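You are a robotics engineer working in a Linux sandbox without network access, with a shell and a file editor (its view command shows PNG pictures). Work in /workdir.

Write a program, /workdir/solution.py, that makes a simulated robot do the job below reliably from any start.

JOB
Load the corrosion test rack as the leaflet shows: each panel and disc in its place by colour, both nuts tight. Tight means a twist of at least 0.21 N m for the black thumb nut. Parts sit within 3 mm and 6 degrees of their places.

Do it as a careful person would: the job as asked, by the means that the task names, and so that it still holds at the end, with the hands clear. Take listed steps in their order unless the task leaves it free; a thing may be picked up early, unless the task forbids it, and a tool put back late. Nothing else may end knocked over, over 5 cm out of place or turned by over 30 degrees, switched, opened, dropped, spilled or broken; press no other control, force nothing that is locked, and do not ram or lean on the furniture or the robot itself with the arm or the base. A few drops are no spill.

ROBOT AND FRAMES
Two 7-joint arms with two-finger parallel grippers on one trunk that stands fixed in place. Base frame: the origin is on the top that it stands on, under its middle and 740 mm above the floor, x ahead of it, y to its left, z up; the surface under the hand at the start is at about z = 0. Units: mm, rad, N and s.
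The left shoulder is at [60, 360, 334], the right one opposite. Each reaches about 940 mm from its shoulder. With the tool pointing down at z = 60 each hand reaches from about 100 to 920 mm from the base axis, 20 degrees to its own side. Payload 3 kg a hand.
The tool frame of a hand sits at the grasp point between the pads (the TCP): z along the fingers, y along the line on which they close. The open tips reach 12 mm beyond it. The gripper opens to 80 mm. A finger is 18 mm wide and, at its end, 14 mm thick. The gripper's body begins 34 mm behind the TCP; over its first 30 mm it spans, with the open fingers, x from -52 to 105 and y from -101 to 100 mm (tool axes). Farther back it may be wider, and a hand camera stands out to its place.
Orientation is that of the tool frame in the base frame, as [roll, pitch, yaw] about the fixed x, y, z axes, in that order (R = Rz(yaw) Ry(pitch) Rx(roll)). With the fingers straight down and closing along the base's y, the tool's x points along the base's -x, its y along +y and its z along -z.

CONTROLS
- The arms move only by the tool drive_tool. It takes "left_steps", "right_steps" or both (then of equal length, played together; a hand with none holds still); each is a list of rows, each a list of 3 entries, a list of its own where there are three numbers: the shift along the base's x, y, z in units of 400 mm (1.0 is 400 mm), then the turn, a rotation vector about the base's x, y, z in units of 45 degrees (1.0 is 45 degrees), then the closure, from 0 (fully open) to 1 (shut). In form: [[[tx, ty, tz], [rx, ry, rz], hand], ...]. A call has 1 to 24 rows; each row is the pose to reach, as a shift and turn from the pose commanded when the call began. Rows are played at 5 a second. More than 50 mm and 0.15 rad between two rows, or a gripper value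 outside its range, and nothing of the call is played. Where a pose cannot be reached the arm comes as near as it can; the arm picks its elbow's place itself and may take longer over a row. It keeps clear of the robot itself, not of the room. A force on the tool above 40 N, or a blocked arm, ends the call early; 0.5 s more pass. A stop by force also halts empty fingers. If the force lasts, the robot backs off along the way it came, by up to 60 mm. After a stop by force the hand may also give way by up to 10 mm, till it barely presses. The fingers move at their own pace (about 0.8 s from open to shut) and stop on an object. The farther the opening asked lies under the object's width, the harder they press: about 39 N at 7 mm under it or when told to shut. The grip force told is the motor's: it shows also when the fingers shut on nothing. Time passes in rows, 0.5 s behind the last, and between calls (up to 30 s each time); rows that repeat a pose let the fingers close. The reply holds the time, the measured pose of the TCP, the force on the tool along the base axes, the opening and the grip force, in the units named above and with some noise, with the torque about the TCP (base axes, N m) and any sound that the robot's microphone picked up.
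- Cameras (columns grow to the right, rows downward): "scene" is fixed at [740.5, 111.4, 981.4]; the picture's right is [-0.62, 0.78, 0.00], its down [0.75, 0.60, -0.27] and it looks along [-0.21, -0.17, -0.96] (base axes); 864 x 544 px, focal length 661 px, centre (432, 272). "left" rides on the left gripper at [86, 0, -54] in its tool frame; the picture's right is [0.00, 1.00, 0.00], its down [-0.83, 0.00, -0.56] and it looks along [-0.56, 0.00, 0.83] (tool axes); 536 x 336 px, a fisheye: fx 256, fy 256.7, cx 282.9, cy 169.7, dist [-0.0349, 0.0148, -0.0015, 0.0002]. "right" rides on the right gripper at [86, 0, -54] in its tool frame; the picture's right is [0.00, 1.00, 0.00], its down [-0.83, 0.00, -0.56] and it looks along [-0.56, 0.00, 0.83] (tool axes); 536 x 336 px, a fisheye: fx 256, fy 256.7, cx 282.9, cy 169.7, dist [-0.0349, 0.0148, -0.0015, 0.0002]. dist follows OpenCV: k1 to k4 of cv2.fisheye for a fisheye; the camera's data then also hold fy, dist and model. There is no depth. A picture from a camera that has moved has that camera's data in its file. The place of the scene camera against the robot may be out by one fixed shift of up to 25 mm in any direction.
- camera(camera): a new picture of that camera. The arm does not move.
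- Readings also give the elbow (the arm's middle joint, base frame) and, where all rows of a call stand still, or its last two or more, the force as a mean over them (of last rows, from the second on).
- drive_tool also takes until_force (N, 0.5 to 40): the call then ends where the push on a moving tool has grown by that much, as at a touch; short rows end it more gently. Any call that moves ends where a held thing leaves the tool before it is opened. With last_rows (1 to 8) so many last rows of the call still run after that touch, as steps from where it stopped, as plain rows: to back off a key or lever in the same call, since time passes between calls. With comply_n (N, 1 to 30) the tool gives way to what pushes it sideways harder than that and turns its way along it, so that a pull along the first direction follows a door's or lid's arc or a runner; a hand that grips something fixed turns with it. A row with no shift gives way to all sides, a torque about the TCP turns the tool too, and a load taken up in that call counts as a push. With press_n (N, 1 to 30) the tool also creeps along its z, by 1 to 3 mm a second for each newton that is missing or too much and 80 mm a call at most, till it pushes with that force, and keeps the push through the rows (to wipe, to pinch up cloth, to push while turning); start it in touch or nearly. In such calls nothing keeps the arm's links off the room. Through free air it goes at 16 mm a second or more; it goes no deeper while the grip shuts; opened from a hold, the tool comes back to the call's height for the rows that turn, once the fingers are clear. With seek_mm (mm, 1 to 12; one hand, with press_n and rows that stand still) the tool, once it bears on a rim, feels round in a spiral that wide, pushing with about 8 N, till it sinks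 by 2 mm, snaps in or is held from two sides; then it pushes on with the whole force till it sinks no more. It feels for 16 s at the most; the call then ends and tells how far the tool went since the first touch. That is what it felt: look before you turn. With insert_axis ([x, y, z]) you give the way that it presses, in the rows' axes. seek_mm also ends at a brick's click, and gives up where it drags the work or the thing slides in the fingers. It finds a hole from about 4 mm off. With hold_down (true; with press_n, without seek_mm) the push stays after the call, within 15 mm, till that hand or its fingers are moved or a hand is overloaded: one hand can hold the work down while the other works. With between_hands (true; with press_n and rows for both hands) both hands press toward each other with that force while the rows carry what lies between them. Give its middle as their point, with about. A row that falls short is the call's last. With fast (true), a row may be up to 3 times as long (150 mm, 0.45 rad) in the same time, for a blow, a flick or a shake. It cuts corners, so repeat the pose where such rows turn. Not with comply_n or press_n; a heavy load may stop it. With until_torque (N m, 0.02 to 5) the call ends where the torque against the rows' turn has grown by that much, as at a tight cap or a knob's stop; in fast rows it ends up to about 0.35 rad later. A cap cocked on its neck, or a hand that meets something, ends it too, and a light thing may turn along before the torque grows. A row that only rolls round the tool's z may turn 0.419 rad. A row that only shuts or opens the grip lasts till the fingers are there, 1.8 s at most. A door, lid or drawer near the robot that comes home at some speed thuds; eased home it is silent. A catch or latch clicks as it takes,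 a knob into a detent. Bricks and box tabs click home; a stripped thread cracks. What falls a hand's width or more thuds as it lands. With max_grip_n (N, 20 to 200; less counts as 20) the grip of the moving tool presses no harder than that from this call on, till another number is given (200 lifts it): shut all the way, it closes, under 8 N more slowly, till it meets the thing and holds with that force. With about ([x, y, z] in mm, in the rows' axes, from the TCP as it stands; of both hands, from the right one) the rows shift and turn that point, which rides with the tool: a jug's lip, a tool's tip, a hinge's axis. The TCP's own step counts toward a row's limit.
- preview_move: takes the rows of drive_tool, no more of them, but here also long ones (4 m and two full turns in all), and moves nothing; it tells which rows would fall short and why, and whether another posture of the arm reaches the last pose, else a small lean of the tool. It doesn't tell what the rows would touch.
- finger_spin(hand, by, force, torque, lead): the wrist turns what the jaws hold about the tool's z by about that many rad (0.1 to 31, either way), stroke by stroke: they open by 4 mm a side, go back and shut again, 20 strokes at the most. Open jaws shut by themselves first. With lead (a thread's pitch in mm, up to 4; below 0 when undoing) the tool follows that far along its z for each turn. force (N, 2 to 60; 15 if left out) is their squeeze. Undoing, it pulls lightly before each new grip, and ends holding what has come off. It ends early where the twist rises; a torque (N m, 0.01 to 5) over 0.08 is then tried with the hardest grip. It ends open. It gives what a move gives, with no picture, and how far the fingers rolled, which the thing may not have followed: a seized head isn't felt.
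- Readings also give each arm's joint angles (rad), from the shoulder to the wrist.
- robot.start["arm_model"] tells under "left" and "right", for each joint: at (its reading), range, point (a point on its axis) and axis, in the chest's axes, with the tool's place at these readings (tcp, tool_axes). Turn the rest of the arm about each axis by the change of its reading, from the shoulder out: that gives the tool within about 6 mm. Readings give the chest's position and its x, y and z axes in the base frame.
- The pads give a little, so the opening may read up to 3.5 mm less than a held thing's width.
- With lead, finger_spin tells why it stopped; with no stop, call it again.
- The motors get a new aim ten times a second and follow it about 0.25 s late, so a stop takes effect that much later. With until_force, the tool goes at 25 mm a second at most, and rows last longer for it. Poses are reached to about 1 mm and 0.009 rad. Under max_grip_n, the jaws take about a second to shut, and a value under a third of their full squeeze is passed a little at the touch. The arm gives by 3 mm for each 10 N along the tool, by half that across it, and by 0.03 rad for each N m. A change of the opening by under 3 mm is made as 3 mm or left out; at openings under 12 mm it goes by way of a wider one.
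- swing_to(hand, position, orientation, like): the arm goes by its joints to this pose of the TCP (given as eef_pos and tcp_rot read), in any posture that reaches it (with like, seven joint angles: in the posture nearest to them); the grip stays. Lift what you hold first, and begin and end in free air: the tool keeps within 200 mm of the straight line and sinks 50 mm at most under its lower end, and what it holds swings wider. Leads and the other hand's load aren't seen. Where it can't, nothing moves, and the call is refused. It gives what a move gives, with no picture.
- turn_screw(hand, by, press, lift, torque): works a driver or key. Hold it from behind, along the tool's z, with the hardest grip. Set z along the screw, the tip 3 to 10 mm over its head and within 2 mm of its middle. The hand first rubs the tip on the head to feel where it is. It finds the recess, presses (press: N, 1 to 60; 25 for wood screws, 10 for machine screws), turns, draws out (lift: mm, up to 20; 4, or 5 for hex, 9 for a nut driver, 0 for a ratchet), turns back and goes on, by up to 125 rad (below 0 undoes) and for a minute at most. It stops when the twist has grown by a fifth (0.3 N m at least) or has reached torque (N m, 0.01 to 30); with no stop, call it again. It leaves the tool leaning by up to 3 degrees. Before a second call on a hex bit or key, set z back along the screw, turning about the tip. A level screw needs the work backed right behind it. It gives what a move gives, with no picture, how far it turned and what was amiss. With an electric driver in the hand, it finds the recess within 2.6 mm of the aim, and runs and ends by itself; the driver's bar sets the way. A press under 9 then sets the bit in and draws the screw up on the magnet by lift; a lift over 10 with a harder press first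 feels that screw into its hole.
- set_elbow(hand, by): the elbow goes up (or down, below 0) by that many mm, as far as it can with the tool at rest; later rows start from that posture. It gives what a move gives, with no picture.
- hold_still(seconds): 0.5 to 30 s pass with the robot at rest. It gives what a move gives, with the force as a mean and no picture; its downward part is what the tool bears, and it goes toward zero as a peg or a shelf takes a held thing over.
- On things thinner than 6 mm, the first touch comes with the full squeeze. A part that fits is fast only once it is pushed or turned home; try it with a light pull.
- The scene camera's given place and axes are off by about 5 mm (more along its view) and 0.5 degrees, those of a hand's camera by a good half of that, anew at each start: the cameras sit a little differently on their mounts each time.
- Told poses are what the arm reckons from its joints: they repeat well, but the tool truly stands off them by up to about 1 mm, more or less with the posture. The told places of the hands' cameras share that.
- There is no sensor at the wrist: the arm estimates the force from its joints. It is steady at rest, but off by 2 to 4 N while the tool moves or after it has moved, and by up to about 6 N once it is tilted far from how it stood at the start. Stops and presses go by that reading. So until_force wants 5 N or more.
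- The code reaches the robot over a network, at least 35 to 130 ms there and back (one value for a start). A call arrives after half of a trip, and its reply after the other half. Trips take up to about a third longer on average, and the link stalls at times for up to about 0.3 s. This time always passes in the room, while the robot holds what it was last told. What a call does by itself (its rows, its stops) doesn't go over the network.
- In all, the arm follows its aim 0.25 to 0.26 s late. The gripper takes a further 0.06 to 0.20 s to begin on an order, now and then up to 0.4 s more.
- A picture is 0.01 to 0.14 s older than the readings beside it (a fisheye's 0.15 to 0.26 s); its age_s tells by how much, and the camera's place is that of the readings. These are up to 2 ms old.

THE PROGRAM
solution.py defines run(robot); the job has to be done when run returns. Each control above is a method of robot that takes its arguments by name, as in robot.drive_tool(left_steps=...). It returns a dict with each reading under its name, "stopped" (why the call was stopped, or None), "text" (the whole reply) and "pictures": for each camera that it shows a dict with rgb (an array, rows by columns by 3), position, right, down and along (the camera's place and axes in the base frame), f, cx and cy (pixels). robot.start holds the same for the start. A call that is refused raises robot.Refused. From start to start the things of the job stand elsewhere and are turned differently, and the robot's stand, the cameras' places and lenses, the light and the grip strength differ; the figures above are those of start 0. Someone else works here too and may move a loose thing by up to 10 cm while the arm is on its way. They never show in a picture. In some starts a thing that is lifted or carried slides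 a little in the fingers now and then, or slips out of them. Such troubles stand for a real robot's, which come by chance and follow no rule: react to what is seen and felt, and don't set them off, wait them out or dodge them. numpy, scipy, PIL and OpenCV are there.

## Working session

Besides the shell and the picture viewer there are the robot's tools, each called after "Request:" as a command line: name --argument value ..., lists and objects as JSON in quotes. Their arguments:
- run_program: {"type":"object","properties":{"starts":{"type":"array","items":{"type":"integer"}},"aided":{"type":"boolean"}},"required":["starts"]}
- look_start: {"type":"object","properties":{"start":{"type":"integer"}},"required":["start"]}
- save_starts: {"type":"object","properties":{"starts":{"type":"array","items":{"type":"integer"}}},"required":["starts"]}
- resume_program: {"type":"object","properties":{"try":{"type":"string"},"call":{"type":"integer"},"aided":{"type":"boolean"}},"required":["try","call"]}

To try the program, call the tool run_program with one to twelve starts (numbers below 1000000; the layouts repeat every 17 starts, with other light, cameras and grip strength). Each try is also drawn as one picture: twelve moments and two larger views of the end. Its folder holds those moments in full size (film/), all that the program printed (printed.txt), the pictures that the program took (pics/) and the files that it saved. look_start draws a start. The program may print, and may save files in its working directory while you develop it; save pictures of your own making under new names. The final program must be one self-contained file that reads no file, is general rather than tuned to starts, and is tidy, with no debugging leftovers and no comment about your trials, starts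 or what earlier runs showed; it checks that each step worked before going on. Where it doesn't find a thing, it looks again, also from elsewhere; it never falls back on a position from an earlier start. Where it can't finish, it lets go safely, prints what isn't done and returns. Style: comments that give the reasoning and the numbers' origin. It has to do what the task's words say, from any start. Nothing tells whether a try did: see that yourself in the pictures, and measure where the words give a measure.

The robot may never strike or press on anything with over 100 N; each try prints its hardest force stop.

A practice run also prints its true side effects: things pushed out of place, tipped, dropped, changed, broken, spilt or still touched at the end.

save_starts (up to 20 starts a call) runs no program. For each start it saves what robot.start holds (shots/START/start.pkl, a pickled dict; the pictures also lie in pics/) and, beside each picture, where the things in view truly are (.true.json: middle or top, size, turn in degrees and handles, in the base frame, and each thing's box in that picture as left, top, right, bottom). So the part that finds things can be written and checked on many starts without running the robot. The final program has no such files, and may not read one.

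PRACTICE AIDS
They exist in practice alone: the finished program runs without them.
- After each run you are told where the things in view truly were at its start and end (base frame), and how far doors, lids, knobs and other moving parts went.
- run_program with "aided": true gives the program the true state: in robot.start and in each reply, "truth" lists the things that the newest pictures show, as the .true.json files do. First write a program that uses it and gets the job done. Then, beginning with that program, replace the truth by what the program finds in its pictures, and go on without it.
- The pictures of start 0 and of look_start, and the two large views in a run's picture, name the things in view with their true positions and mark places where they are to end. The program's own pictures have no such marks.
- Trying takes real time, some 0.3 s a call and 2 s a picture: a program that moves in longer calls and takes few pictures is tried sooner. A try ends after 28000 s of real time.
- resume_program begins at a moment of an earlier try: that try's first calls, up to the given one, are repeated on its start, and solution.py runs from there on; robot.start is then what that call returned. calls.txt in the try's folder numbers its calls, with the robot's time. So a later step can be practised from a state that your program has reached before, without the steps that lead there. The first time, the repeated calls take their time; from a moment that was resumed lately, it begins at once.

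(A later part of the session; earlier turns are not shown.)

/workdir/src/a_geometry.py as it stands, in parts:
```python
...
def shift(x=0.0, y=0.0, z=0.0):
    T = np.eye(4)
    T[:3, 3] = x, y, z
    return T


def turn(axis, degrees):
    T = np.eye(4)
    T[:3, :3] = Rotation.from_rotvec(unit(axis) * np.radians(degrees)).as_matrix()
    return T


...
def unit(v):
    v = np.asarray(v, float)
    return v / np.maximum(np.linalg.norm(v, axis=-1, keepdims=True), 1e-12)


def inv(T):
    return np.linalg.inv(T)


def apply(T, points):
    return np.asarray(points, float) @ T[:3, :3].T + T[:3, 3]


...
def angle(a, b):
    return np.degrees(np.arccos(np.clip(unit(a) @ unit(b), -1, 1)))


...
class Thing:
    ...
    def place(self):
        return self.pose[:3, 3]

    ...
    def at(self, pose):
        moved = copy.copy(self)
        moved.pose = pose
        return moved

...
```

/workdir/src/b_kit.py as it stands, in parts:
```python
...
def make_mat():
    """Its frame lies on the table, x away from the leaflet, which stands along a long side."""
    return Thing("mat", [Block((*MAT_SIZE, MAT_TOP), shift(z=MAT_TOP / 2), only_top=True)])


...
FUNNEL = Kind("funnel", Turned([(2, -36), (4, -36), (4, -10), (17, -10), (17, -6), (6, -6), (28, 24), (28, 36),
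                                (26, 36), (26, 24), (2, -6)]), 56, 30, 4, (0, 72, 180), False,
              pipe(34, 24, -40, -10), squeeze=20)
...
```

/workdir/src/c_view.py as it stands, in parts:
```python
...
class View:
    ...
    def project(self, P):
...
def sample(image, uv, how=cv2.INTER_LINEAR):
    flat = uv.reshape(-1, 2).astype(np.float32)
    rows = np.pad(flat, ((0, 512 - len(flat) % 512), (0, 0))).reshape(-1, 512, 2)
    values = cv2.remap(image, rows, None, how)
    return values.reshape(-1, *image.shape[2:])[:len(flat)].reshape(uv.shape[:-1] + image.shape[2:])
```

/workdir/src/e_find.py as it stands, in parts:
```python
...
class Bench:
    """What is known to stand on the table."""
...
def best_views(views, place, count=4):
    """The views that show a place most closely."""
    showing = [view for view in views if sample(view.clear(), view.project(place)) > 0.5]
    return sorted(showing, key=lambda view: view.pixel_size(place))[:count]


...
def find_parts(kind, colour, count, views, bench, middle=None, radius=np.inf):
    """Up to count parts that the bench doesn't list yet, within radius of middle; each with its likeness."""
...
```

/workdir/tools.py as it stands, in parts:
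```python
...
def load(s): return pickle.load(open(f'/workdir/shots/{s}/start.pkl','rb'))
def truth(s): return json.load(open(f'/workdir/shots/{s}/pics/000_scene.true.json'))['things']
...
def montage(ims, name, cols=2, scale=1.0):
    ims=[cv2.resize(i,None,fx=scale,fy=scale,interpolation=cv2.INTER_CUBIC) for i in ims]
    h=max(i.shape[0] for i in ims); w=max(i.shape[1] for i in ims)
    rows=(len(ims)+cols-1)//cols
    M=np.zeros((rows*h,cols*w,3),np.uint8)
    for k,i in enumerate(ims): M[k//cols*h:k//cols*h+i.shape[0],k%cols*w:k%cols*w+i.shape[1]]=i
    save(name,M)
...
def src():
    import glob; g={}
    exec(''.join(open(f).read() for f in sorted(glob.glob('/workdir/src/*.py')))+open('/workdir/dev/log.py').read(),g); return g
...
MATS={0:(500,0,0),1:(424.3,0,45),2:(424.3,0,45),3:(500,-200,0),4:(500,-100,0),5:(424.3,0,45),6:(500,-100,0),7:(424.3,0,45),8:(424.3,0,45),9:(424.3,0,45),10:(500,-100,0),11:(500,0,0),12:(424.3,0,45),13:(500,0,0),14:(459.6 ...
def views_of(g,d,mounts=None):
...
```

```bash
cd /workdir && cat src/e_find.py src/f_arm.py
```

```text
# ---------------------------------------------------------------- finding things

CELL = 4.0
# A part that is there has a likeness of about 0.5 to 0.8, an empty place one below 0.25.
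SURE, LIKELY = 0.55, 0.2


class Bench:
    """What is known to stand on the table."""

    def __init__(self, mat, shoulders):
        self.mat, self.table = mat, make_table()
        self.walls = [make_leaflet().at(mat.pose), *(make_base(shoulder) for shoulder in shoulders)]
        self.rack = make_rack().at(mat.pose)
        self.holders = []
        self.loose = []     # parts still to be fitted
        self.fitted = []    # parts on the rack, in its frame

    def parts(self):
        return self.loose + [part.at(self.rack.pose @ part.pose) for part in self.fitted]

    def things(self, but=None):
        fixed = [self.table, self.mat, self.rack, *self.walls]
        return fixed + self.holders + [part for part in self.parts() if part is not but]

    def floor(self, P):
        """The height of the top under each point: the table, the mat or the rack's plate."""
        def over(thing, size):
            return (np.abs(apply(inv(thing.pose), P)[..., :2]) < size / 2).all(-1)

        return np.where(over(self.rack, PLATE_SIZE), PLATE_TOP, np.where(over(self.mat, MAT_SIZE), MAT_TOP, 0.0))

    def ground(self, middle=None, radius=np.inf):
        """A grid of points on the tops, and which of them lie in the open within radius of middle.

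        The table ends 45 mm before the mat and 230 mm beside it.
        """
        u, v = np.arange(-330, 210, CELL), np.arange(-580, 580, CELL)
        middle = np.zeros(3) if middle is None else apply(inv(self.mat.pose), middle)
        u, v = np.meshgrid(u[np.abs(u - middle[0]) < radius + 60], v[np.abs(v - middle[1]) < radius + 60])
        P = apply(self.mat.pose, np.dstack([u, v, 0 * u]))
        P[..., 2] = self.floor(P)
        return P, (np.hypot(u - middle[0], v - middle[1]) < radius) & (distance(self.walls, P + 8 * Z) > 4)


def find_mat(views):
    """The mat, to about 20 mm: the rectangle round which the pictures turn from its blue to the wood's brown."""
    cell = 5.0
    xs, ys = np.arange(-200, 1200, cell), np.arange(-900, 900, cell)
    ground = np.stack([*np.meshgrid(xs, ys), np.full((len(ys), len(xs)), MAT_TOP)], -1)
    warming = np.zeros((2, len(ys), len(xs)), np.float32)
    for view in views:
        uv = view.project(ground)
        red, _, blue = np.moveaxis(np.log(sample(view.smooth, uv) + 8), -1, 0)
        warmth = cv2.GaussianBlur(red - blue, (0, 0), 1.5)
        slope = np.array([cv2.Sobel(warmth, -1, *d, scale=1 / 8) for d in ((1, 0), (0, 1))])
        slope *= cv2.erode(view.inside(uv).astype(np.uint8), np.ones((7, 7)))
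        warming += slope / (np.hypot(*slope) + 0.05)
    rim, _ = make_mat().edges(Z, cell)
    outward = np.sign(rim) * (np.abs(rim) > np.r_[MAT_SIZE / 2 - 0.01, np.inf])
    found = []
    for yaw in range(-90, 90, 2):
        cells = np.round(apply(turn(Z, yaw), rim)[:, 1::-1] / cell).astype(int) + 80
        kernels = np.zeros((2, 161, 161), np.float32)
        kernels[:, cells[:, 0], cells[:, 1]] = apply(turn(Z, yaw), outward)[:, :2].T
        score = sum(cv2.filter2D(w, -1, k, borderType=cv2.BORDER_CONSTANT) for w, k in zip(warming, kernels))
        row, column = np.unravel_index(score.argmax(), score.shape)
        found.append((score.max(), xs[column], ys[row], yaw))
    _, x, y, yaw = max(found)
    return make_mat().at(shift(x, y) @ turn(Z, yaw))


def find_rack(rack, views, reach, degrees, others=()):
    """The rack within reach (mm) and degrees of where it was thought, and how well the views bear it out."""
    tries = [slide(rack.at(rack.pose @ turn(Z, yaw)), views, grid(reach, 3), others, slack=2.5)
             for yaw in range(-degrees, degrees + 1, 2)]
    rack = fit(max(tries, key=lambda t: t[1])[0], views, prior(np.eye(4), (5, 5, 0.7), (0.15, 0.15, 2)), others)
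    return rack, agreement(rack, views, others)


def best_views(views, place, count=4):
    """The views that show a place most closely."""
    showing = [view for view in views if sample(view.clear(), view.project(place)) > 0.5]
    return sorted(showing, key=lambda view: view.pixel_size(place))[:count]


def likeness(part, views, others):
    """0 to 1: how well the views bear out the part's edges, and its colour.

    Of a white part only the faces that look up stand out, about a sixth of what is seen.
    """
    skin = part.skin(np.linalg.norm(part.kind.solid.high) / 8)
    tints = [sample(view.tint(part.colour), view.project(skin[view.sees(skin, [part], others)])) for view in views]
    tints = np.concatenate([*tints, np.zeros(5)])
    return agreement(part, views, others) * min(1.0, tints.mean() / (0.12 if part.colour in ("white", "collector") else 0.5))


def rests(kind, colour):
    """The part in each way that it may stand or lie, over the origin of a top at height 0."""
    if kind.holder:
        yield Part(kind, colour, shift(z=-apply(kind.holder.at, kind.holder.low)[2]), held_up=True)
    for tilt in kind.tilts:
        part = Part(kind, colour, turn(Y, tilt))
        yield part.at(raised(part.pose, -part.rim()[:, 2].min()))


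def patches(part, views, ground, searched, limit):
    """The places in ground (a grid of points) over which the views show most of the part's colour."""
    rim = part.rim()
    tops = ground + np.percentile(rim[:, 2], 75) * Z
    side = 2 * int(np.linalg.norm(rim[:, :2], axis=1).max() / CELL) + 1
    shows, total = np.zeros((2, *searched.shape), np.float32)
    for view in views:
        uv = view.project(tops)
        clear = sample(view.clear(), uv)
        area = cv2.boxFilter(clear * sample(view.tint(part.colour), uv), -1, (side, side), normalize=False)
        weight = clear * (400 / np.linalg.norm(tops - view.eye, axis=-1)) ** 3
        # By their roots, so that what all views show counts for more than what only one does.
        shows += weight * np.sqrt(np.maximum(area, 0))
        total += weight
    # Smoothed, so that of the places which take in a whole patch its middle comes first.
    area = cv2.GaussianBlur((CELL * shows / (total + 0.1)) ** 2, (0, 0), max(1, side / 6)) * searched
    least = 0.1 * cv2.contourArea(cv2.convexHull(rim[:, :2].astype(np.float32)))
    for _ in range(limit):
        if area.max() < least:
            break
        place = ground[np.unravel_index(area.argmax(), area.shape)]
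        area[np.linalg.norm((ground - place)[..., :2], axis=-1) < 1.3 * part.kind.reach] = 0
        yield place


def settle(part, views, others, loose=False):
    """The part fitted to its edges, and its likeness. Unless loose it keeps to its rest's height and tilt."""
    known = prior(np.eye(4), (6, 6, 6), (12, 12, 12)) if loose else prior(np.eye(4), (6, 6, 0.5), (0.7, 0.7, 12))
    part = fit(part, views, known, others, reaches=(5, 4, 3, 3, 2, 2, 2, 1.5, 1.5))
    return part, likeness(part, views, others)


def find_parts(kind, colour, count, views, bench, middle=None, radius=np.inf):
    """Up to count parts that the bench doesn't list yet, within radius of middle; each with its likeness."""
    ground, searched = bench.ground(middle, radius)
    others = bench.things()
    searched &= distance(bench.parts() + bench.holders, ground + 8 * Z) > 4
    found = []
    for rest in rests(kind, colour):
        sure = [part for part, like in found if like > SURE]
        if rest.tilt > 1 and len(apart(sure)) >= count:
            break
        for place in patches(rest, views, ground, searched, 2 * count + 10):
            middle = place + rest.place
            near = best_views(views, middle)
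            if not near or distance(bench.parts() + (sure if rest.tilt > 1 else []), middle) < 6:
                continue
            tries = [slide(rest.at(shift(*place) @ turn(Z, yaw) @ rest.pose), near, grid(kind.reach, 2.5), slack=2)
                     for yaw in rest.headings()]
            part = max(tries, key=lambda t: t[1])[0]
            part = part.at(raised(part.pose, bench.floor(part.place) - place[2]))
            part, like = settle(part, near, others)
            if like > LIKELY and distance(others, part.skin(4)).min() > -3:
                found.append((part, like))
    likes = dict(found)
    return [(part, likes[part]) for part in apart(sorted(likes, key=likes.get, reverse=True))[:count]]


def apart(parts):
    """The parts without those that would lie inside an earlier one."""
    kept = []
    for part in parts:
        if all(np.linalg.norm(part.place - other.place) > 0.9 * max(part.kind.width, 20) for other in kept):
            kept.append(part)
    return kept


# ---------------------------------------------------------------- the arms

DOWN = np.diag([-1.0, 1, -1, 1])
FULL_GAP = 80.0


def tool(place, yaw=0.0, lean=0.0):
    """A tool pose with the fingers down; a lean above 0 lifts the hand's camera."""
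    return shift(*place) @ turn(Z, yaw) @ turn(Y, lean) @ DOWN


def steps_between(A, B, mm, rad):
    twist = twist_to(A, B)
    n = int(np.ceil(max(np.linalg.norm(twist[:3]) / mm, np.linalg.norm(twist[3:]) / rad, 1e-6)))
    return [nudge(A, twist * k / n) for k in range(1, n + 1)]


class Arm:
    def __init__(self, robot, side):
        self.robot, self.side = robot, side
        self.note(robot.start)
        self.aim = self.pose
        self.opening = min(self.gap, FULL_GAP)
        self.mount = np.eye(4)
        model = robot.start["arm_model"][side]
        chest = shift(*robot.start["chest position"])
        chest[:3, :3] = np.array(robot.start["chest axes"]).T
        self.zero, self.limits = np.array(model["at"]), np.array(model["range"])
        self.pivots, self.axes = apply(chest, model["point"]), unit(model["axis"]) @ chest[:3, :3].T
        self.tool_at_zero = self.pose
        self.shoulder = self.pivots[1]
        self.camera = inv(self.pose) @ View(robot.start["pictures"][side]).told
        # With the tool down, this yaw against the arm's own heading is the middle of the last joint's range.
        self.mid_roll = 0.0
        self.mid_roll = self.posture(self.pose)[6] + np.degrees(self.limits[6].mean() - self.zero[6]) * self.axes[6, 2]

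    def note(self, reply):
        self.reply = reply
        self.pose = shift(*reply[self.side + "_eef_pos"])
        self.pose[:3, :3] = Rotation.from_euler("xyz", reply[self.side + "_tcp_rot"]).as_matrix()
        self.gap = reply[self.side + "_finger_gap"]
        self.joints = np.array(reply[self.side + "_joint angles"])

    # ---- reach

    def forward(self, joints):
        """The tool's pose and the Jacobian at these joint angles."""
        T, pivots, axes = np.eye(4), [], []
        turns = Rotation.from_rotvec(self.axes * (joints - self.zero)[:, None]).as_matrix()
        for pivot, axis, R in zip(self.pivots, self.axes, turns):
            pivots.append(apply(T, pivot))
            axes.append(T[:3, :3] @ axis)
            link = shift(*(pivot - R @ pivot))
            link[:3, :3] = R
            T = T @ link
        T = T @ self.tool_at_zero
        return T, np.vstack([np.cross(axes, T[:3, 3] - np.array(pivots)).T, np.array(axes).T])

    def solve(self, pose, joints):
        """Joint angles for a pose, from these on and with the elbow kept up; None out of reach."""
        scale = np.array([1, 1, 1, 300, 300, 300.0])
        for _ in range(25):
            T, J = self.forward(joints)
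            miss, J = twist_to(T, pose) * scale, J * scale[:, None]
            if np.linalg.norm(miss) < 1.0:
                return joints
            back = J.T @ inv(J @ J.T + 100 * np.eye(6))
            elbow_up = -0.3 * joints * np.eye(7)[2]
            step = back @ (miss - J @ elbow_up) + elbow_up
            joints = joints + step * min(1, 0.5 / np.abs(step).max())
        return None

    def room(self, pose):
        """How far (rad) the nearest joint is from its limit at a pose; the elbow also from being stretched."""
        joints = self.zero.copy()
        here, there = self.posture(self.tool_at_zero), self.posture(pose)
        joints[6] += np.radians(there[6] - here[6]) * self.axes[6, 2]
        joints[0] += np.radians(self.bearing(there[:3]) - self.bearing(here[:3])) * self.axes[0, 2]
        joints = self.solve(pose, joints)
        if joints is None:
            return -1.0
        return min((joints - self.limits[:, 0]).min(), (self.limits[:, 1] - joints).min(), joints[3] - 0.6)

    def bearing(self, place):
        return heading(place - self.shoulder)

    def posture(self, pose):
        """A pose as its place, its lean (a rotation vector) and its roll from the middle of the wrist's range."""
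        lean = unit(np.cross(-Z, pose[:3, 2])) * np.radians(angle(-Z, pose[:3, 2]))
        yaw = heading(-Rotation.from_rotvec(-lean).apply(pose[:3, 0]))
        return np.r_[pose[:3, 3], lean, (yaw - self.bearing(pose[:3, 3]) - self.mid_roll + 180) % 360 - 180]

    def course(self, start, goal, height, bulk):
        """Poses from start to goal that keep the points bulk (tool frame) above height on the way.

        The roll goes the way that the wrist can, and the hand keeps 280 mm from the shoulder,
        about where the folded elbow meets its limit.
        """
        a, b = self.posture(start), self.posture(goal)
        nearest = min(280, *(np.linalg.norm((p[:3] - self.shoulder)[:2]) for p in (a, b)))
        legs = int(np.ceil(np.abs((b - a) / [110, 110, 110, 0.35, 0.35, 0.35, 20]).max() + 1e-6))
        poses = []
        for p in np.linspace(a, b, legs + 1):
            out = p[:2] - self.shoulder[:2]
            p[:2] = self.shoulder[:2] + unit(out) * max(np.linalg.norm(out), nearest)
            pose = nudge(tool(p[:3], p[6] + self.mid_roll + self.bearing(p[:3])), np.r_[0, 0, 0, p[3:6]])
            poses.append(raised(pose, max(0, height - apply(pose, bulk)[:, 2].min())))
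        return poses + [goal]

    def reaches(self, poses):
        """Whether the robot itself finds that the hand can go through these poses."""
        reply = self.robot.preview_move(**{self.side + "_steps": self.rows(poses[-24:])})
        return "fall short" not in reply["text"]

    # ---- motion

    def rows(self, poses):
        twists = [twist_to(self.aim, pose) for pose in poses]
        closure = float(1 - self.opening / FULL_GAP)
        return [[(t[:3] / 400).tolist(), (t[3:] / (np.pi / 4)).tolist(), closure] for t in twists]

    def drive(self, poses, **options):
        """Play poses as rows; returns why that was stopped, or None."""
        for first in range(0, len(poses), 24):
            now = poses[first:first + 24]
            self.note(self.robot.drive_tool(**{self.side + "_steps": self.rows(now)}, **options))
            # Rows count from the commanded pose, which isn't told. The measured one scatters
            # by 1 mm round it, so it corrects the reckoning only a little, unless that is lost.
            off = twist_to(now[-1], self.pose)
            lost = self.reply["stopped"] or np.linalg.norm(off[:3]) > 3 or np.linalg.norm(off[3:]) > 0.03
            self.aim = self.pose if lost else nudge(now[-1], 0.3 * off)
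            if self.reply["stopped"]:
                return self.reply["stopped"]
        return None

    def move(self, *poses, pace=40.0, **options):
        """Go straight through the poses, pace mm a row, and rest for a row."""
        rows = [self.aim]
        for pose in poses:
            rows += steps_between(rows[-1], pose, pace, 0.13)
        return self.drive(rows[1:] + rows[-1:], **options)

    def jaws(self, opening, **options):
        self.opening = float(np.clip(opening, 0, FULL_GAP))
        return self.drive([self.aim], **options)

    def look(self):
        """A picture of the hand's camera; the arm has by then crept on, as the camera's place tells."""
        view = View(self.robot.camera(camera=self.side)["pictures"][self.side], self.mount)
        self.pose = view.told @ inv(self.camera)
        view.blockers = [HAND.at(self.pose), make_fingers(self.gap).at(self.pose)]
        return view
```

```bash
cd /workdir && cat dev/log.py exp/e7.py tools.py t5.py t7.py; cat exp/e6.py; ls runs/009_start35 runs/009_start35/pics | head -50
```

```text
import pickle, time, os
_LOG = open('log.txt', 'w', buffering=1) if os.path.basename(os.getcwd()) != 'workdir' else None
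def log(*a):
    print(*a, file=_LOG)
class Spy:
    def __init__(s, robot):
        s._r = robot; s.start = robot.start; s.Refused = robot.Refused; s.n = 0; s.truth = robot.start.get('truth'); s.t = 0
    def __getattr__(s, name):
        f = getattr(s._r, name)
        def call(**kw):
            s.n += 1
            try: r = f(**kw)
            except s.Refused as e:
                log(f'#{s.n} {name} REFUSED', e); raise
            if r.get('truth'): s.truth = r['truth']
            s.t = r.get('t', s.t)
            if name == 'camera':
                p = dict(r['pictures'][kw['camera']]); p['truth'] = r.get('truth'); p['gap'] = getattr(s, 'gaps', {}).get(kw['camera']); p['side'] = kw['camera']
                p['jpg'] = cv2.imencode('.png', p.pop('rgb'))[1]
                pickle.dump(p, open(f'p{s.n:03d}.pkl', 'wb')); log(f'#{s.n} camera {kw["camera"]}')
                return r
            if 'left_finger_gap' in r: s.gaps = {k: r[k + '_finger_gap'] for k in ('left', 'right')}
            h = kw.get('hand') or ('left' if 'left_steps' in kw else 'right')
            o = ' '.join(f'{k}={np.round(v, 2).tolist() if not isinstance(v, (str, bool)) else v}' for k, v in kw.items() if not k.endswith('_steps') and k != 'hand')
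            if h + '_eef_pos' in r:
                extra = {k: v for k, v in r.items() if (not k.startswith(('left', 'right', 'chest')) and k not in ('t', 'text', 'pictures', 'truth', 'stopped'))}
                why = (r["stopped"] or "").split("; the commanded")[0].replace('the force on the tool changed by as much as was asked', 'TOUCH').replace(f' ({h} hand)', '')
                log(f'#{s.n} t{r["t"]:.0f} {name[:5]} {h[0]} n{len(kw.get(h + "_steps", []))} {o} p{r[h + "_eef_pos"]} F{r[h + "_contact_force"]} T{r[h + "_torque"][2]} gap{r[h + "_finger_gap"]}/{r[h + "_gripper_force"]:.0f} {why} {extra or ""}')
            elif 'fall short' in r['text']: log(f'#{s.n} {name} {r["text"][:160]}')
            return r
        return call
def fmt(T):
    return f'[{T[0,3]:.1f} {T[1,3]:.1f} {T[2,3]:.1f}] z[{T[0,2]:.2f} {T[1,2]:.2f} {T[2,2]:.2f}] h{heading(T[:3,0]):.1f}'
def ftw(t): return f'{t[:3].round(2)} {np.degrees(t[3:]).round(2)}'
BULK=np.vstack([HAND.skin(40),make_fingers(80).skin(40)])
def vantage(arm,target,span,yaw,lean,height=140):
    opts=[(abs(dy)/30+abs(dl)/10,dy,dl) for dy in range(-180,180,15) for dl in (0,-10,-20,-30,-45,12)]
    for c,dy,dl in sorted(opts):
        T=tool((0,0,0),yaw+dy,lean+dl); cam=T@arm.camera
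        T=shift(*(target-cam[:3,3]-cam[:3,2]*span))@T
        T=raised(T,max(0,height-apply(T,BULK)[:,2].min()))
        if arm.room(T)<0.15: continue
        path=arm.course(arm.aim,T,height,BULK)
        if arm.reaches(path):
            print('  vantage',dy,dl); arm.move(*path); return arm.look()
def run(robot):
    robot=Spy(robot); R=Arm(robot,'right'); L=Arm(robot,'left')
    print(R.mid_roll,L.mid_roll)
    mat=find_mat([View(p) for p in robot.start['pictures'].values()]); yaw=heading(mat.pose[:3,0]); print('mat',fmt(mat.pose))
    park={R:tool((380,-520,330)),L:tool((400,480,330))}
    rack=None
    for arm,other,s in ((R,L,-1),(L,R,1)):
        other.move(*other.course(other.aim,park[other],140,BULK))
        views=[vantage(arm,apply(mat.pose,(30,s*v,0)),380,yaw,24) for v in (440,260,80)]
        if rack is None:
            rack,a=find_rack(make_rack().at(mat.pose),views[-1:],90,8); print('rack',fmt(rack.pose),a)
        base=arm.bearing(rack.place)+arm.mid_roll
        cv=[vantage(arm,apply(rack.pose,(0,0,40)),200,base+s*r,l) for r,l in ((70,20),(-20,-10),(-110,10))]
        arm.mount,rack=calibrate(rack,cv); print('mount',ftw(twist_to(np.eye(4),arm.mount)),'rack',fmt(rack.pose),[round(agreement(rack,[v]),2) for v in cv])
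import pickle, json, numpy as np, cv2
def load(s): return pickle.load(open(f'/workdir/shots/{s}/start.pkl','rb'))
def truth(s): return json.load(open(f'/workdir/shots/{s}/pics/000_scene.true.json'))['things']
def save(name, rgb): cv2.imwrite('/workdir/v/'+name, np.ascontiguousarray(rgb[...,::-1]))
def pk(f): return pickle.load(open(f,'rb'))
def montage(ims, name, cols=2, scale=1.0):
    ims=[cv2.resize(i,None,fx=scale,fy=scale,interpolation=cv2.INTER_CUBIC) for i in ims]
    h=max(i.shape[0] for i in ims); w=max(i.shape[1] for i in ims)
    rows=(len(ims)+cols-1)//cols
    M=np.zeros((rows*h,cols*w,3),np.uint8)
    for k,i in enumerate(ims): M[k//cols*h:k//cols*h+i.shape[0],k%cols*w:k%cols*w+i.shape[1]]=i
    save(name,M)
class Cam:
    def __init__(s,p):
        s.p=np.array(p['position'],float); s.R=np.array([p['right'],p['down'],p['along']],float).T
        u,_,vt=np.linalg.svd(s.R); s.R=u@vt
        s.f=p['f']; s.fy=p.get('fy',p['f']); s.cx=p['cx']; s.cy=p['cy']; s.k=p.get('dist') if p.get('model')=='fisheye' else None
        s.rgb=p.get('rgb')
    def proj(s,P):
        q=(np.asarray(P,float)-s.p)@s.R
        if s.k is None: return np.stack([s.f*q[...,0]/q[...,2]+s.cx,s.fy*q[...,1]/q[...,2]+s.cy],-1)
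        r=np.hypot(q[...,0],q[...,1])+1e-12; t=np.arctan2(r,q[...,2]); k=s.k
        td=t*(1+k[0]*t**2+k[1]*t**4+k[2]*t**6+k[3]*t**8)
        return np.stack([s.f*td*q[...,0]/r+s.cx,s.fy*td*q[...,1]/r+s.cy],-1)
    def ray(s,uv):
        uv=np.asarray(uv,float); x=(uv[...,0]-s.cx)/s.f; y=(uv[...,1]-s.cy)/s.fy
        if s.k is None: d=np.stack([x,y,np.ones_like(x)],-1)
        else:
            td=np.hypot(x,y)+1e-12; t=td.copy(); k=s.k
            for _ in range(8): t=td/(1+k[0]*t**2+k[1]*t**4+k[2]*t**6+k[3]*t**8)
            d=np.stack([np.sin(t)*x/td,np.sin(t)*y/td,np.cos(t)],-1)
        d=d@s.R.T; return d/np.linalg.norm(d,axis=-1,keepdims=True)
    def on(s,uv,z):
        d=s.ray(uv); return s.p+d*((z-s.p[2])/d[...,2])[...,None]
    def warp(s,o,ex,ey,w,h,res=0.25):
        X,Y=np.meshgrid(np.arange(0,w,res),np.arange(0,h,res))
        P=np.asarray(o,float)+X[...,None]*np.asarray(ex,float)+Y[...,None]*np.asarray(ey,float)
        uv=s.proj(P).astype(np.float32)
        return cv2.remap(s.rgb,uv[...,0],uv[...,1],cv2.INTER_CUBIC)
def tri(obs):
    A=np.zeros((3,3)); b=np.zeros(3)
    for c,uv in obs:
        d=c.ray(uv); M=np.eye(3)-np.outer(d,d); A+=M; b+=M@c.p
    P=np.linalg.solve(A,b); return P,[np.round(c.proj(P)-uv,1) for c,uv in obs]
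from scipy.spatial.transform import Rotation as Rot
from scipy.optimize import least_squares
from scipy import ndimage as ndi
def fixed(p,m):
    c=Cam(p); c.p=c.p+c.R@m[:3]; c.R=c.R@Rot.from_rotvec(m[3:6]).as_matrix(); return c
def circle(c,r,n=60,ax=(0,0,1)):
    ax=np.array(ax,float); ax/=np.linalg.norm(ax); e1=np.cross(ax,[0.3,1,0.1]); e1/=np.linalg.norm(e1); e2=np.cross(ax,e1)
    a=np.arange(n)*2*np.pi/n
    return np.asarray(c,float)+r*(np.cos(a)[:,None]*e1+np.sin(a)[:,None]*e2), (-np.sin(a)[:,None]*e1+np.cos(a)[:,None]*e2)
def edges(cam,P,T,rng=5):
    uv=cam.proj(P); t=cam.proj(P+0.2*T)-uv; t/=np.linalg.norm(t,axis=1,keepdims=True); n=np.stack([t[:,1],-t[:,0]],1)
    s=np.arange(-rng-1,rng+1.01,0.25)
    G=uv[:,None]+s[None,:,None]*n[:,None]
    im=cv2.GaussianBlur(cam.rgb.astype(np.float32),(0,0),0.7)
    pr=cv2.remap(im,G[...,0].astype(np.float32),G[...,1].astype(np.float32),cv2.INTER_CUBIC)
    g=np.linalg.norm(pr[:,4:]-pr[:,:-4],axis=2); ss=s[2:-2]
    k=np.clip(g.argmax(1),1,len(ss)-2); i=np.arange(len(P))
    a,b,c=g[i,k-1],g[i,k],g[i,k+1]; d=np.clip(0.5*(a-c)/np.minimum(a-2*b+c,-1e-6),-1,1)*0.25
    ok=(b>8)&(uv[:,0]>8)&(uv[:,0]<528)&(uv[:,1]>5)&(uv[:,1]<330)&(k>1)&(k<len(ss)-2)
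    return uv+(ss[k]+d)[:,None]*n,n,ok
def draw(cam,curves,box=None,sc=3):
    im=cv2.resize(cam.rgb,None,fx=sc,fy=sc,interpolation=cv2.INTER_CUBIC)
    for P in curves:
        uv=(cam.proj(P)+0.5)*sc-0.5
        for q in uv: cv2.circle(im,(int(round(q[0])),int(round(q[1]))),0,(255,0,255),-1)
    if box is not None: im=im[box[1]*sc:box[3]*sc,box[0]*sc:box[2]*sc]
    return im
def ortho(cam,o,ex,ey,w,h,res=0.2,lab=(0,0),sg=(1,1),step=10,gain=1.0):
    im=np.clip(cam.warp(o,ex,ey,w,h,res)*gain,0,255).astype(np.uint8)
    for a in np.arange(0,w,step):
        x=int(round(a/res)); im[::6,x]=(255,255,0); cv2.putText(im,str(int(lab[0]+sg[0]*a)),(x+2,12),0,0.4,(255,255,0),1)
    for a in np.arange(0,h,step):
        y=int(round(a/res)); im[y,::6]=(255,255,0); cv2.putText(im,str(int(lab[1]+sg[1]*a)),(2,y+12),0,0.4,(255,255,0),1)
    return im
def pic(f):
    p=pk(f)
    if 'jpg' in p: p['rgb']=cv2.imdecode(p['jpg'],1)
    return p
def src():
    import glob; g={}
    exec(''.join(open(f).read() for f in sorted(glob.glob('/workdir/src/*.py')))+open('/workdir/dev/log.py').read(),g); return g
def overlay(view,things,others=(),sc=3,box=None,gain=1.0,flip=True):
    im=cv2.resize(np.clip(view.rgb*gain,0,255).astype(np.uint8),None,fx=sc,fy=sc,interpolation=cv2.INTER_CUBIC)
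    for t in things:
        P=view.outline(t,[o for o in list(things)+list(others) if o is not t])[0]
        for q in view.project(P): cv2.circle(im,tuple(int(round(a)) for a in (q+.5)*sc-.5),1,(255,0,255),-1)
    if box is not None: im=im[box[1]*sc:box[3]*sc,box[0]*sc:box[2]*sc]
    return np.ascontiguousarray(im[::-1,::-1]) if flip else im
MATS={0:(500,0,0),1:(424.3,0,45),2:(424.3,0,45),3:(500,-200,0),4:(500,-100,0),5:(424.3,0,45),6:(500,-100,0),7:(424.3,0,45),8:(424.3,0,45),9:(424.3,0,45),10:(500,-100,0),11:(500,0,0),12:(424.3,0,45),13:(500,0,0),14:(459.6,-35.4,45),15:(500,-200,0),16:(459.6,-35.4,45)}
def views_of(g,d,mounts=None):
    import glob
    out=[]
    for f in sorted(glob.glob(f'/workdir/runs/{d}/p*.pkl')):
        p=pic(f); v=g['View'](p); v.side=p['side']; v.name=f.split('/')[-1][:-4]; v.truth=p.get('truth'); v.gap=p.get('gap') or 80
        st=load(0); T=np.eye(4); T[:3,3]=(86,0,-54)
        cam=g['inv'](g['tool']((515,219.8,281.7)))@g['View'](st['pictures']['left']).told
        v.tool=v.told@g['inv'](cam); v.blockers=[g['HAND'].at(v.tool),g['make_fingers'](v.gap).at(v.tool)]
        out.append(v)
    return out
from tools import *
import sys,time
g=src(); globals().update(g)
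mo=pk('mounts9.pkl')
STOCK=[(FUNNEL,'orange',1),(DISC,'copper',2),(DISC,'brass',2),(DISC,'steel',2),(PANEL,'red',1),(PANEL,'blue',1),(PANEL,'green',1),(PANEL,'white',1),(TUBE,'collector',1),(NUT,'black',2),(SPACER,'white',6)]
EX=int(sys.argv.pop(1))
for s in map(int,sys.argv[1:]):
    vs=views_of(g,f'009_start{s}'); x,y,a=MATS[s%17]; M=shift(x,y)@turn(Z,a)
    for v in vs: v.pose=v.told@mo[s][v.side]
    b=Bench(make_mat().at(M),[np.array((60,360,0)),np.array((60,-360,0))])
    for v in vs: v.blockers+=b.walls
    b.rack=b.rack.at(M@shift(-35,10)); tr=truth(s%17); out=[]
    for kind,colour,n in STOCK:
        t=time.time(); r=find_parts(kind,colour,n+EX,vs,b); line=''
        for i,(p,l) in enumerate(r):
            c=[np.linalg.norm(np.array(q['centre'])-p.place) for q in tr if q['name'].endswith(kind.name)]
            line+=f' {"|" if i==n else ""}{l:.2f}'+(f'e{min(c):.0f}' if c else str(apply(inv(M),p.place).round().astype(int).tolist()).replace(' ',''))+('H' if p.held_up else '')+(f't{p.tilt:.0f}' if p.tilt>10 else '')
        for p,l in r[:n]:
            b.loose.append(p)
            if p.held_up: b.holders.append(p.holder())
        out.append(f'{colour[:3]}{kind.name[:3]}({time.time()-t:.0f}s){line}')
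    print(s,'; '.join(out),flush=True)
from tools import *
import sys,time
g=src(); globals().update(g)
mo=pk('mounts9.pkl'); ims=[]
for s in (41,35):
    vs=views_of(g,f'009_start{s}'); x,y,a=MATS[s%17]; M=shift(x,y)@turn(Z,a)
    for v in vs: v.pose=v.told@mo[s][v.side]
    b=Bench(make_mat().at(M),[np.array((60,360,0)),np.array((60,-360,0))]); b.rack=b.rack.at(M@shift(-35,10))
    for v in vs: v.blockers+=b.walls
    G,S=b.ground()
    rest=list(rests(SPACER,'white'))[0]
    print([apply(inv(M),p)[:2].round().astype(int).tolist() for p in patches(rest,vs,G,S,22)])
    for t in truth(s%17):
        if 'spacer' in t['name']:
            p=Part(SPACER,'white',shift(*t['centre'])); near=best_views(vs,p.place); q,l=settle(p,near,b.things())
            print('  ',apply(inv(M),p.place).round(),t['tilt'],[(v.name,round(v.pixel_size(p.place),1),round(agreement(q,[v]),2)) for v in near],round(l,2),distance(b.things(),q.skin(4)).min().round(1))
    rest=list(rests(TUBE,'collector'))[0]
    print([apply(inv(M),p)[:2].round().astype(int).tolist() for p in patches(rest,vs,G,S,22)])
    ims+=[np.ascontiguousarray((v.rgb*(0.5+0.5*v.clear()[...,None])).astype(np.uint8)[::-1,::-1]) for v in vs[6:9]]
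montage(ims,'m.png',3,0.9)
def run(robot):
    print(sorted(robot.start.keys()))
    robot=Spy(robot)
    def step(d,n=1,rest=0,c=1.0,r=(0,0,0),**o):
        rows=[[[d[0]/400*k/n,d[1]/400*k/n,d[2]/400*k/n],[a*k/n/45 for a in r],c] for k in range(1,n+1)]
        return robot.drive_tool(right_steps=rows+rows[-1:]*rest,**o)
    def P(r): return np.array(r['right_eef_pos']), np.degrees(np.array(r['right_tcp_rot']))
    def show(tag,r):
        p,a=P(r); print('   ',tag,p,((a+90)%180-90).round(2))
    r=step((0,0,8),2); show('up',r)
    for k in range(4): show('hold',robot.hold_still(seconds=0.5))
    for d in [(0.5,0,0)]*3+[(-0.5,0,0)]*3+[(0,0.5,0)]*3+[(0,-0.5,0)]*3+[(5,0,0),(-5,0,0),(-5,0,0),(5,0,0),(0,5,0),(0,-5,0),(0,-5,0),(0,5,0),(0,0,10),(0,0,-10)]:
        show(str(d),step(d)); show('hold',robot.hold_still(seconds=1.0))
    robot.camera(camera='right')
    r=step((0,0,-7),3); show('down',r)
    r=step((0,0,0),4,press_n=8,seek_mm=3); print(r['text'])
    robot.camera(camera='right')
    r=robot.finger_spin(hand='right',by=6.28,lead=1.25,force=15,torque=0.3); print(r['text'])
    robot.camera(camera='right')
    r=robot.finger_spin(hand='right',by=12.56,lead=1.25,force=15,torque=0.3); print(r['text'])
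    robot.camera(camera='right')
runs/009_start35:
calls.txt
film
film.png
p004.pkl
p007.pkl
p010.pkl
p013.pkl
p016.pkl
p019.pkl
p030.pkl
p036.pkl
p039.pkl
p042.pkl
p045.pkl
p048.pkl
pics
printed.txt
solution.py

runs/009_start35/pics:
000_left.json
000_left.png
000_right.json
000_right.png
000_scene.json
000_scene.png
005_right.json
005_right.png
008_right.json
008_right.png
011_right.json
011_right.png
015_right.json
015_right.png
019_right.json
019_right.png
022_right.json
022_right.png
035_left.json
035_left.png
042_left.json
042_left.png
046_left.json
046_left.png
049_left.json
049_left.png
053_left.json
053_left.png
056_left.json
```

View /workdir/start0/pics/000_scene.png

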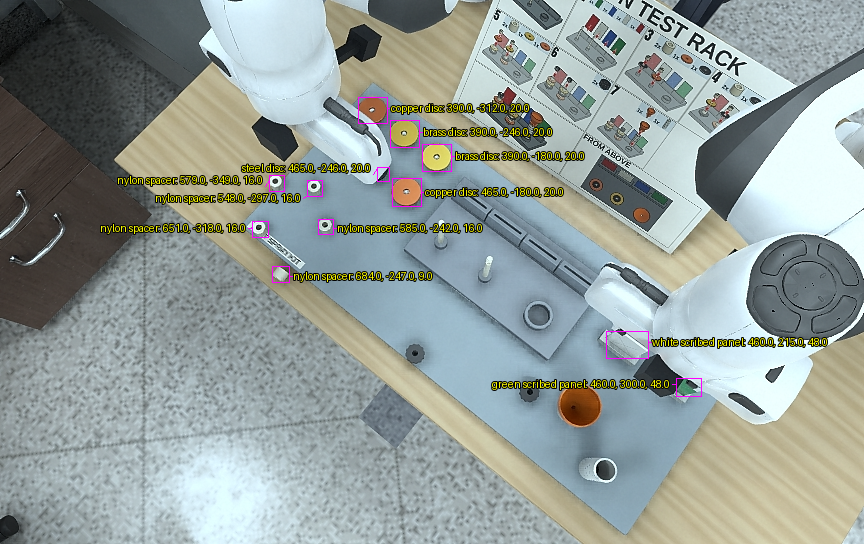

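```bash
cd /workdir && cat > t8.py <<'E'
from tools import *
import glob
g=src(); globals().update(g)
for s in range(17):
    x,y,a=MATS[s]; M=shift(x,y)@turn(Z,a); d={}
    for f in glob.glob(f'shots/{s}/pics/*.true.json'):
        for t in json.load(open(f))['things']:
            d[(t['name'],tuple(np.round(t['centre'])))]=t
    o=[]
    for (n,c),t in sorted(d.items()):
        if 'disc' in n or 'panel' in n: continue
        p=apply(inv(M),c).round().astype(int)
        o.append(f"{n.split()[-1][:3]}({p[0]},{p[1]}"+(f",z{p[2]},t{t['tilt']:.0f}" if t['tilt']>3 else '')+')')
    print(s,a,' '.join(o))
print(json.load(open('shots/0/pics/000_scene.true.json')).keys(), truth(0)[0])
E
python3 t8.py; sed -n 1,60p runs/008_start0/printed.txt | cut -c1-400 | tail -22
```

```text
0 0 spa(-100,-403) spa(48,-297) spa(79,-349) spa(85,-242) spa(151,-318) spa(184,-247,z9,t90)
1 45 spa(-130,-365) spa(123,-189) spa(178,-181) spa(150,-234) spa(-5,-426) spa(84,-340)
2 45 spa(32,-197) spa(162,-163) spa(148,-271) spa(-16,-457) spa(76,-365) spa(38,-411)
3 0 spa(-39,-427) spa(15,-220) spa(48,-342) spa(80,-407) spa(108,-362) spa(125,-257)
4 0 spa(-116,-362) spa(-107,-412) spa(-47,-409) spa(61,-267) spa(148,-211) spa(153,-349)
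5 45 spa(-168,-204) spa(159,-116) spa(82,-242) spa(-65,-457) spa(137,-291) spa(56,-384)
6 0 spa(-88,-418) spa(53,-363) spa(122,-285) spa(130,-216) spa(138,-346) spa(143,-142)
7 45 spa(-94,-364) spa(84,-227) spa(178,-182,z9,t90) spa(157,-237) spa(58,-365) spa(176,-279)
8 45 spa(-162,-364) spa(61,-184) spa(-43,-361) spa(177,-169) spa(147,-293) spa(17,-428)
9 45 spa(-160,-365) spa(-33,-384) spa(58,-339) spa(99,-305) spa(143,-310) spa(88,-388)
10 0 spa(3,-430) spa(51,-417) spa(117,-121) spa(153,-123) spa(155,-299) spa(159,-232)
11 0 spa(-68,-419) spa(84,-404) spa(97,-284) spa(139,-396) spa(152,-212) spa(156,-270)
12 45 spa(-152,-363) spa(99,-262) spa(146,-249) spa(-13,-423) spa(108,-364) spa(168,-386)
13 0 spa(-144,-130) spa(-53,-452) spa(45,-408) spa(53,-276) spa(69,-159) spa(148,-189)
14 45 spa(-177,-153,z9,t90) spa(41,-177) spa(74,-330) spa(-21,-431) spa(23,-404) spa(134,-402)
15 0 spa(-130,-437) spa(-54,-445) spa(91,-144) spa(112,-387) spa(178,-164,z9,t90) spa(179,-313)
16 45 spa(-179,-112,z9,t90) spa(114,-120) spa(58,-217) spa(144,-186) spa(95,-263) spa(31,-432)
dict_keys(['time_s', 'things']) {'name': 'steel disc', 'centre': [465.0, -246.0, 20.0], 'size': [46.0, 46.0, 5.0], 'yaw': 90.0, 'tilt': 0, 'foot_top_z': [17.0, 22.0], 'box': [377, 167, 389, 181]}
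    hold [498.9 -84.3 141.5] [0.03 0.52 0.38]
#20 t260.6 drive r n1  p[498.2, -83.7, 141.6] F[-0.1, -0.5, -2.0] T-0.05 gap26.7/39.1  
    (0, 0.5, 0) [498.2 -83.7 141.6] [0.03 0.52 0.38]
#21 t262.2 hold_ r n0 {'seconds': 1.0} p[498.3, -83.7, 141.6] F[0.0, -0.5, -2.0] T-0.05 gap26.7/39.3  
    hold [498.3 -83.7 141.6] [0.03 0.52 0.38]
#22 t263.0 drive r n1  p[498.3, -83.7, 141.6] F[0.1, -0.4, -2.1] T-0.05 gap26.7/39.6  
    (0, 0.5, 0) [498.3 -83.7 141.6] [0.03 0.52 0.38]
#23 t264.6 hold_ r n0 {'seconds': 1.0} p[498.3, -83.7, 141.6] F[-0.2, -0.4, -2.0] T-0.06 gap26.7/39.0  
    hold [498.3 -83.7 141.6] [0.03 0.52 0.38]
#24 t265.4 drive r n1  p[498.3, -83.7, 141.6] F[0.0, -0.5, -2.0] T-0.05 gap26.7/39.1  
    (0, -0.5, 0) [498.3 -83.7 141.6] [0.03 0.52 0.38]
#25 t266.9 hold_ r n0 {'seconds': 1.0} p[498.3, -83.7, 141.6] F[-0.1, -0.4, -1.7] T-0.05 gap26.7/38.8  
    hold [498.3 -83.7 141.6] [0.03 0.52 0.38]
#26 t267.7 drive r n1  p[498.3, -83.7, 141.6] F[-0.1, -0.5, -1.8] T-0.05 gap26.7/38.8  
    (0, -0.5, 0) [498.3 -83.7 141.6] [0.03 0.52 0.38]
#27 t269.3 hold_ r n0 {'seconds': 1.0} p[498.3, -83.7, 141.6] F[0.0, -0.5, -1.9] T-0.04 gap26.7/38.9  
    hold [498.3 -83.7 141.6] [0.03 0.52 0.38]
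#28 t270.1 drive r n1  p[498.8, -84.5, 141.5] F[-1.2, 0.3, -2.6] T-0.08 gap26.7/38.9  
    (0, -0.5, 0) [498.8 -84.5 141.5] [0.03 0.52 0.38]
#29 t271.6 hold_ r n0 {'seconds': 1.0} p[498.8, -84.4, 141.5] F[-1.0, 0.3, -2.5] T-0.07 gap26.7/38.9  
    hold [498.8 -84.4 141.5] [0.03 0.52 0.38]
#30 t272.4 drive r n1  p[503.5, -84.9, 141.2] F[-2.1, 0.6, -3.0] T-0.13 gap26.7/38.7  
```

```bash
cd /workdir && cat > t9.py <<'E'
from tools import *
ims=[load(s)['pictures']['scene']['rgb'] for s in (10,13,14,15)]
montage(ims,'m.png',2,0.9)
E
python3 t9.py
```

```text
(no output)
```

View /workdir/v/m.png

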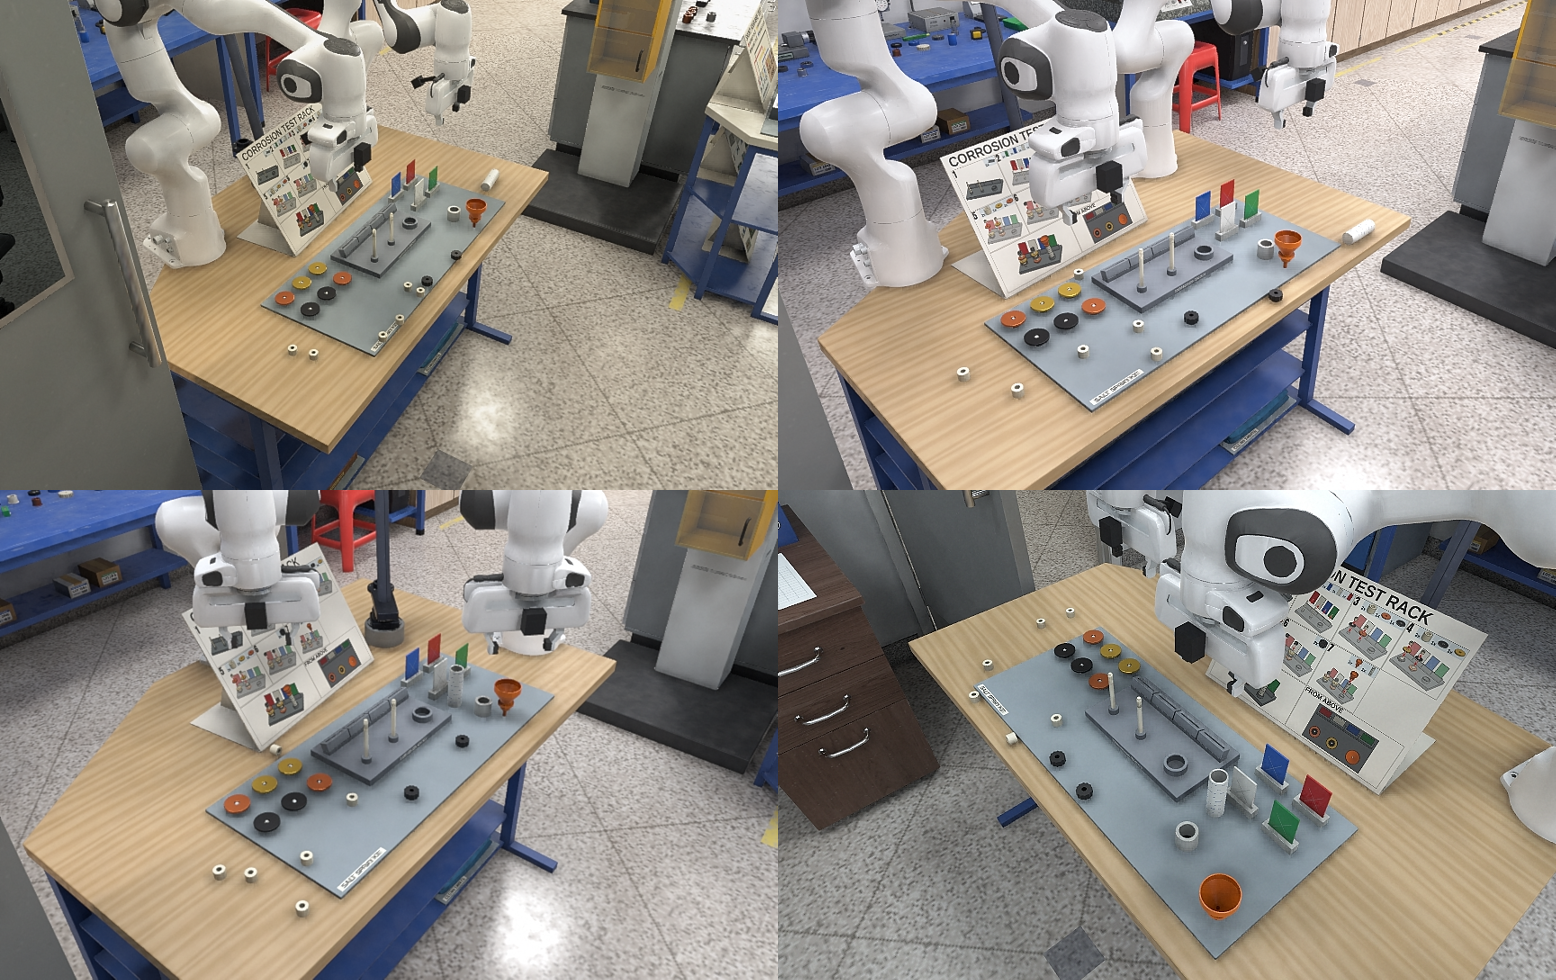

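```bash
cd /workdir && grep -n -i -B6 -A3 "left the\|leaves\|slip\|lost\|no longer" runs/007_start0/printed.txt | cut -c1-260 | head -40; cat > t9.py <<'E'
from tools import *
g=src(); globals().update(g)
ims=[]
for s in (44,47,48,49,34,37):
    vs=views_of(g,f'009_start{s}'); x,y,a=MATS[s%17]; M=shift(x,y)@turn(Z,a)
    b=Bench(make_mat().at(M),[np.array((60,360,0)),np.array((60,-360,0))]); b.rack=b.rack.at(M@shift(-35,10))
    r=find_parts(FUNNEL,'orange',1,vs,b)
    if not r: continue
    p=r[0][0]; near=sorted(best_views(vs,p.place,8),key=lambda v:-angle(v.eye-p.place,Z)/np.linalg.norm(v.eye-p.place))[:2]
    for v in near:
        d=unit(v.eye-p.place); ex=unit(np.cross(Z,d)); ey=-unit(np.cross(d,ex))
        P=p.place+np.arange(-50,50,.33)[None,:,None]*ex+np.arange(-50,50,.33)[:,None,None]*ey
        ims.append(np.clip(sample(v.rgb.astype(np.float32),v.project(P),cv2.INTER_CUBIC),0,255).astype(np.uint8)); print(s,p.place.round(),p.held_up,round(angle(d,Z)),round(np.linalg.norm(v.eye-p.place)))
montage(ims,'m.png',4,1)
E
python3 t9.py
```

```text
260-#168 t202.7 drive r n11  p[579.2, -348.7, 70.9] F[-1.7, 0.4, -3.3] T-0.03 gap30.2/0.0  
261-#169 camera right
262-spacer part [ 579.68 -348.91   15.69] z[0.011 0.007 1.   ] h-0.00
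263-#170 t204.4 drive r n5  p[579.8, -348.8, 25.2] F[-2.7, 2.1, -1.9] T-0.08 gap30.2/0.0  
264-#171 t205.4 drive r n1  p[579.8, -348.8, 25.3] F[-2.3, 2.3, -1.8] T-0.08 gap18.6/38.9  
265-#172 t206.9 drive r n4  p[579.3, -348.8, 176.3] F[0.4, 0.3, -2.1] T-0.12 gap18.6/38.9  
266:#173 t208.9 drive r n9  p[499.9, -86.6, 167.8] F[-1.8, 0.2, -3.8] T-0.02 gap0.0/29.3 stopped in row 8 (right hand): the held thing left the tool; the commanded pose is now the measured one {'stopped in row 8 (right hand)': 'the held thing left the tool; th
267-#174 camera right
268-  rack [466.    10.77   2.33] z[-0.005 -0.009  1.   ] h0.08 0.57 part in hand [-0.18  0.02 -0.05] [-0.    0.07  0.  ] 0.07
269-#175 t210.4 drive r n3  p[499.7, -85.4, 143.7] F[0.0, 0.0, -2.4] T-0.04 gap0.0/29.3  
48 [378. 208.  49.] True 58 324
48 [378. 208.  49.] True 62 364
49 [622. 126.  48.] True 64 420
49 [622. 126.  48.] True 53 537
37 [622.  94.  49.] True 63 378
37 [622.  94.  49.] True 62 397
```

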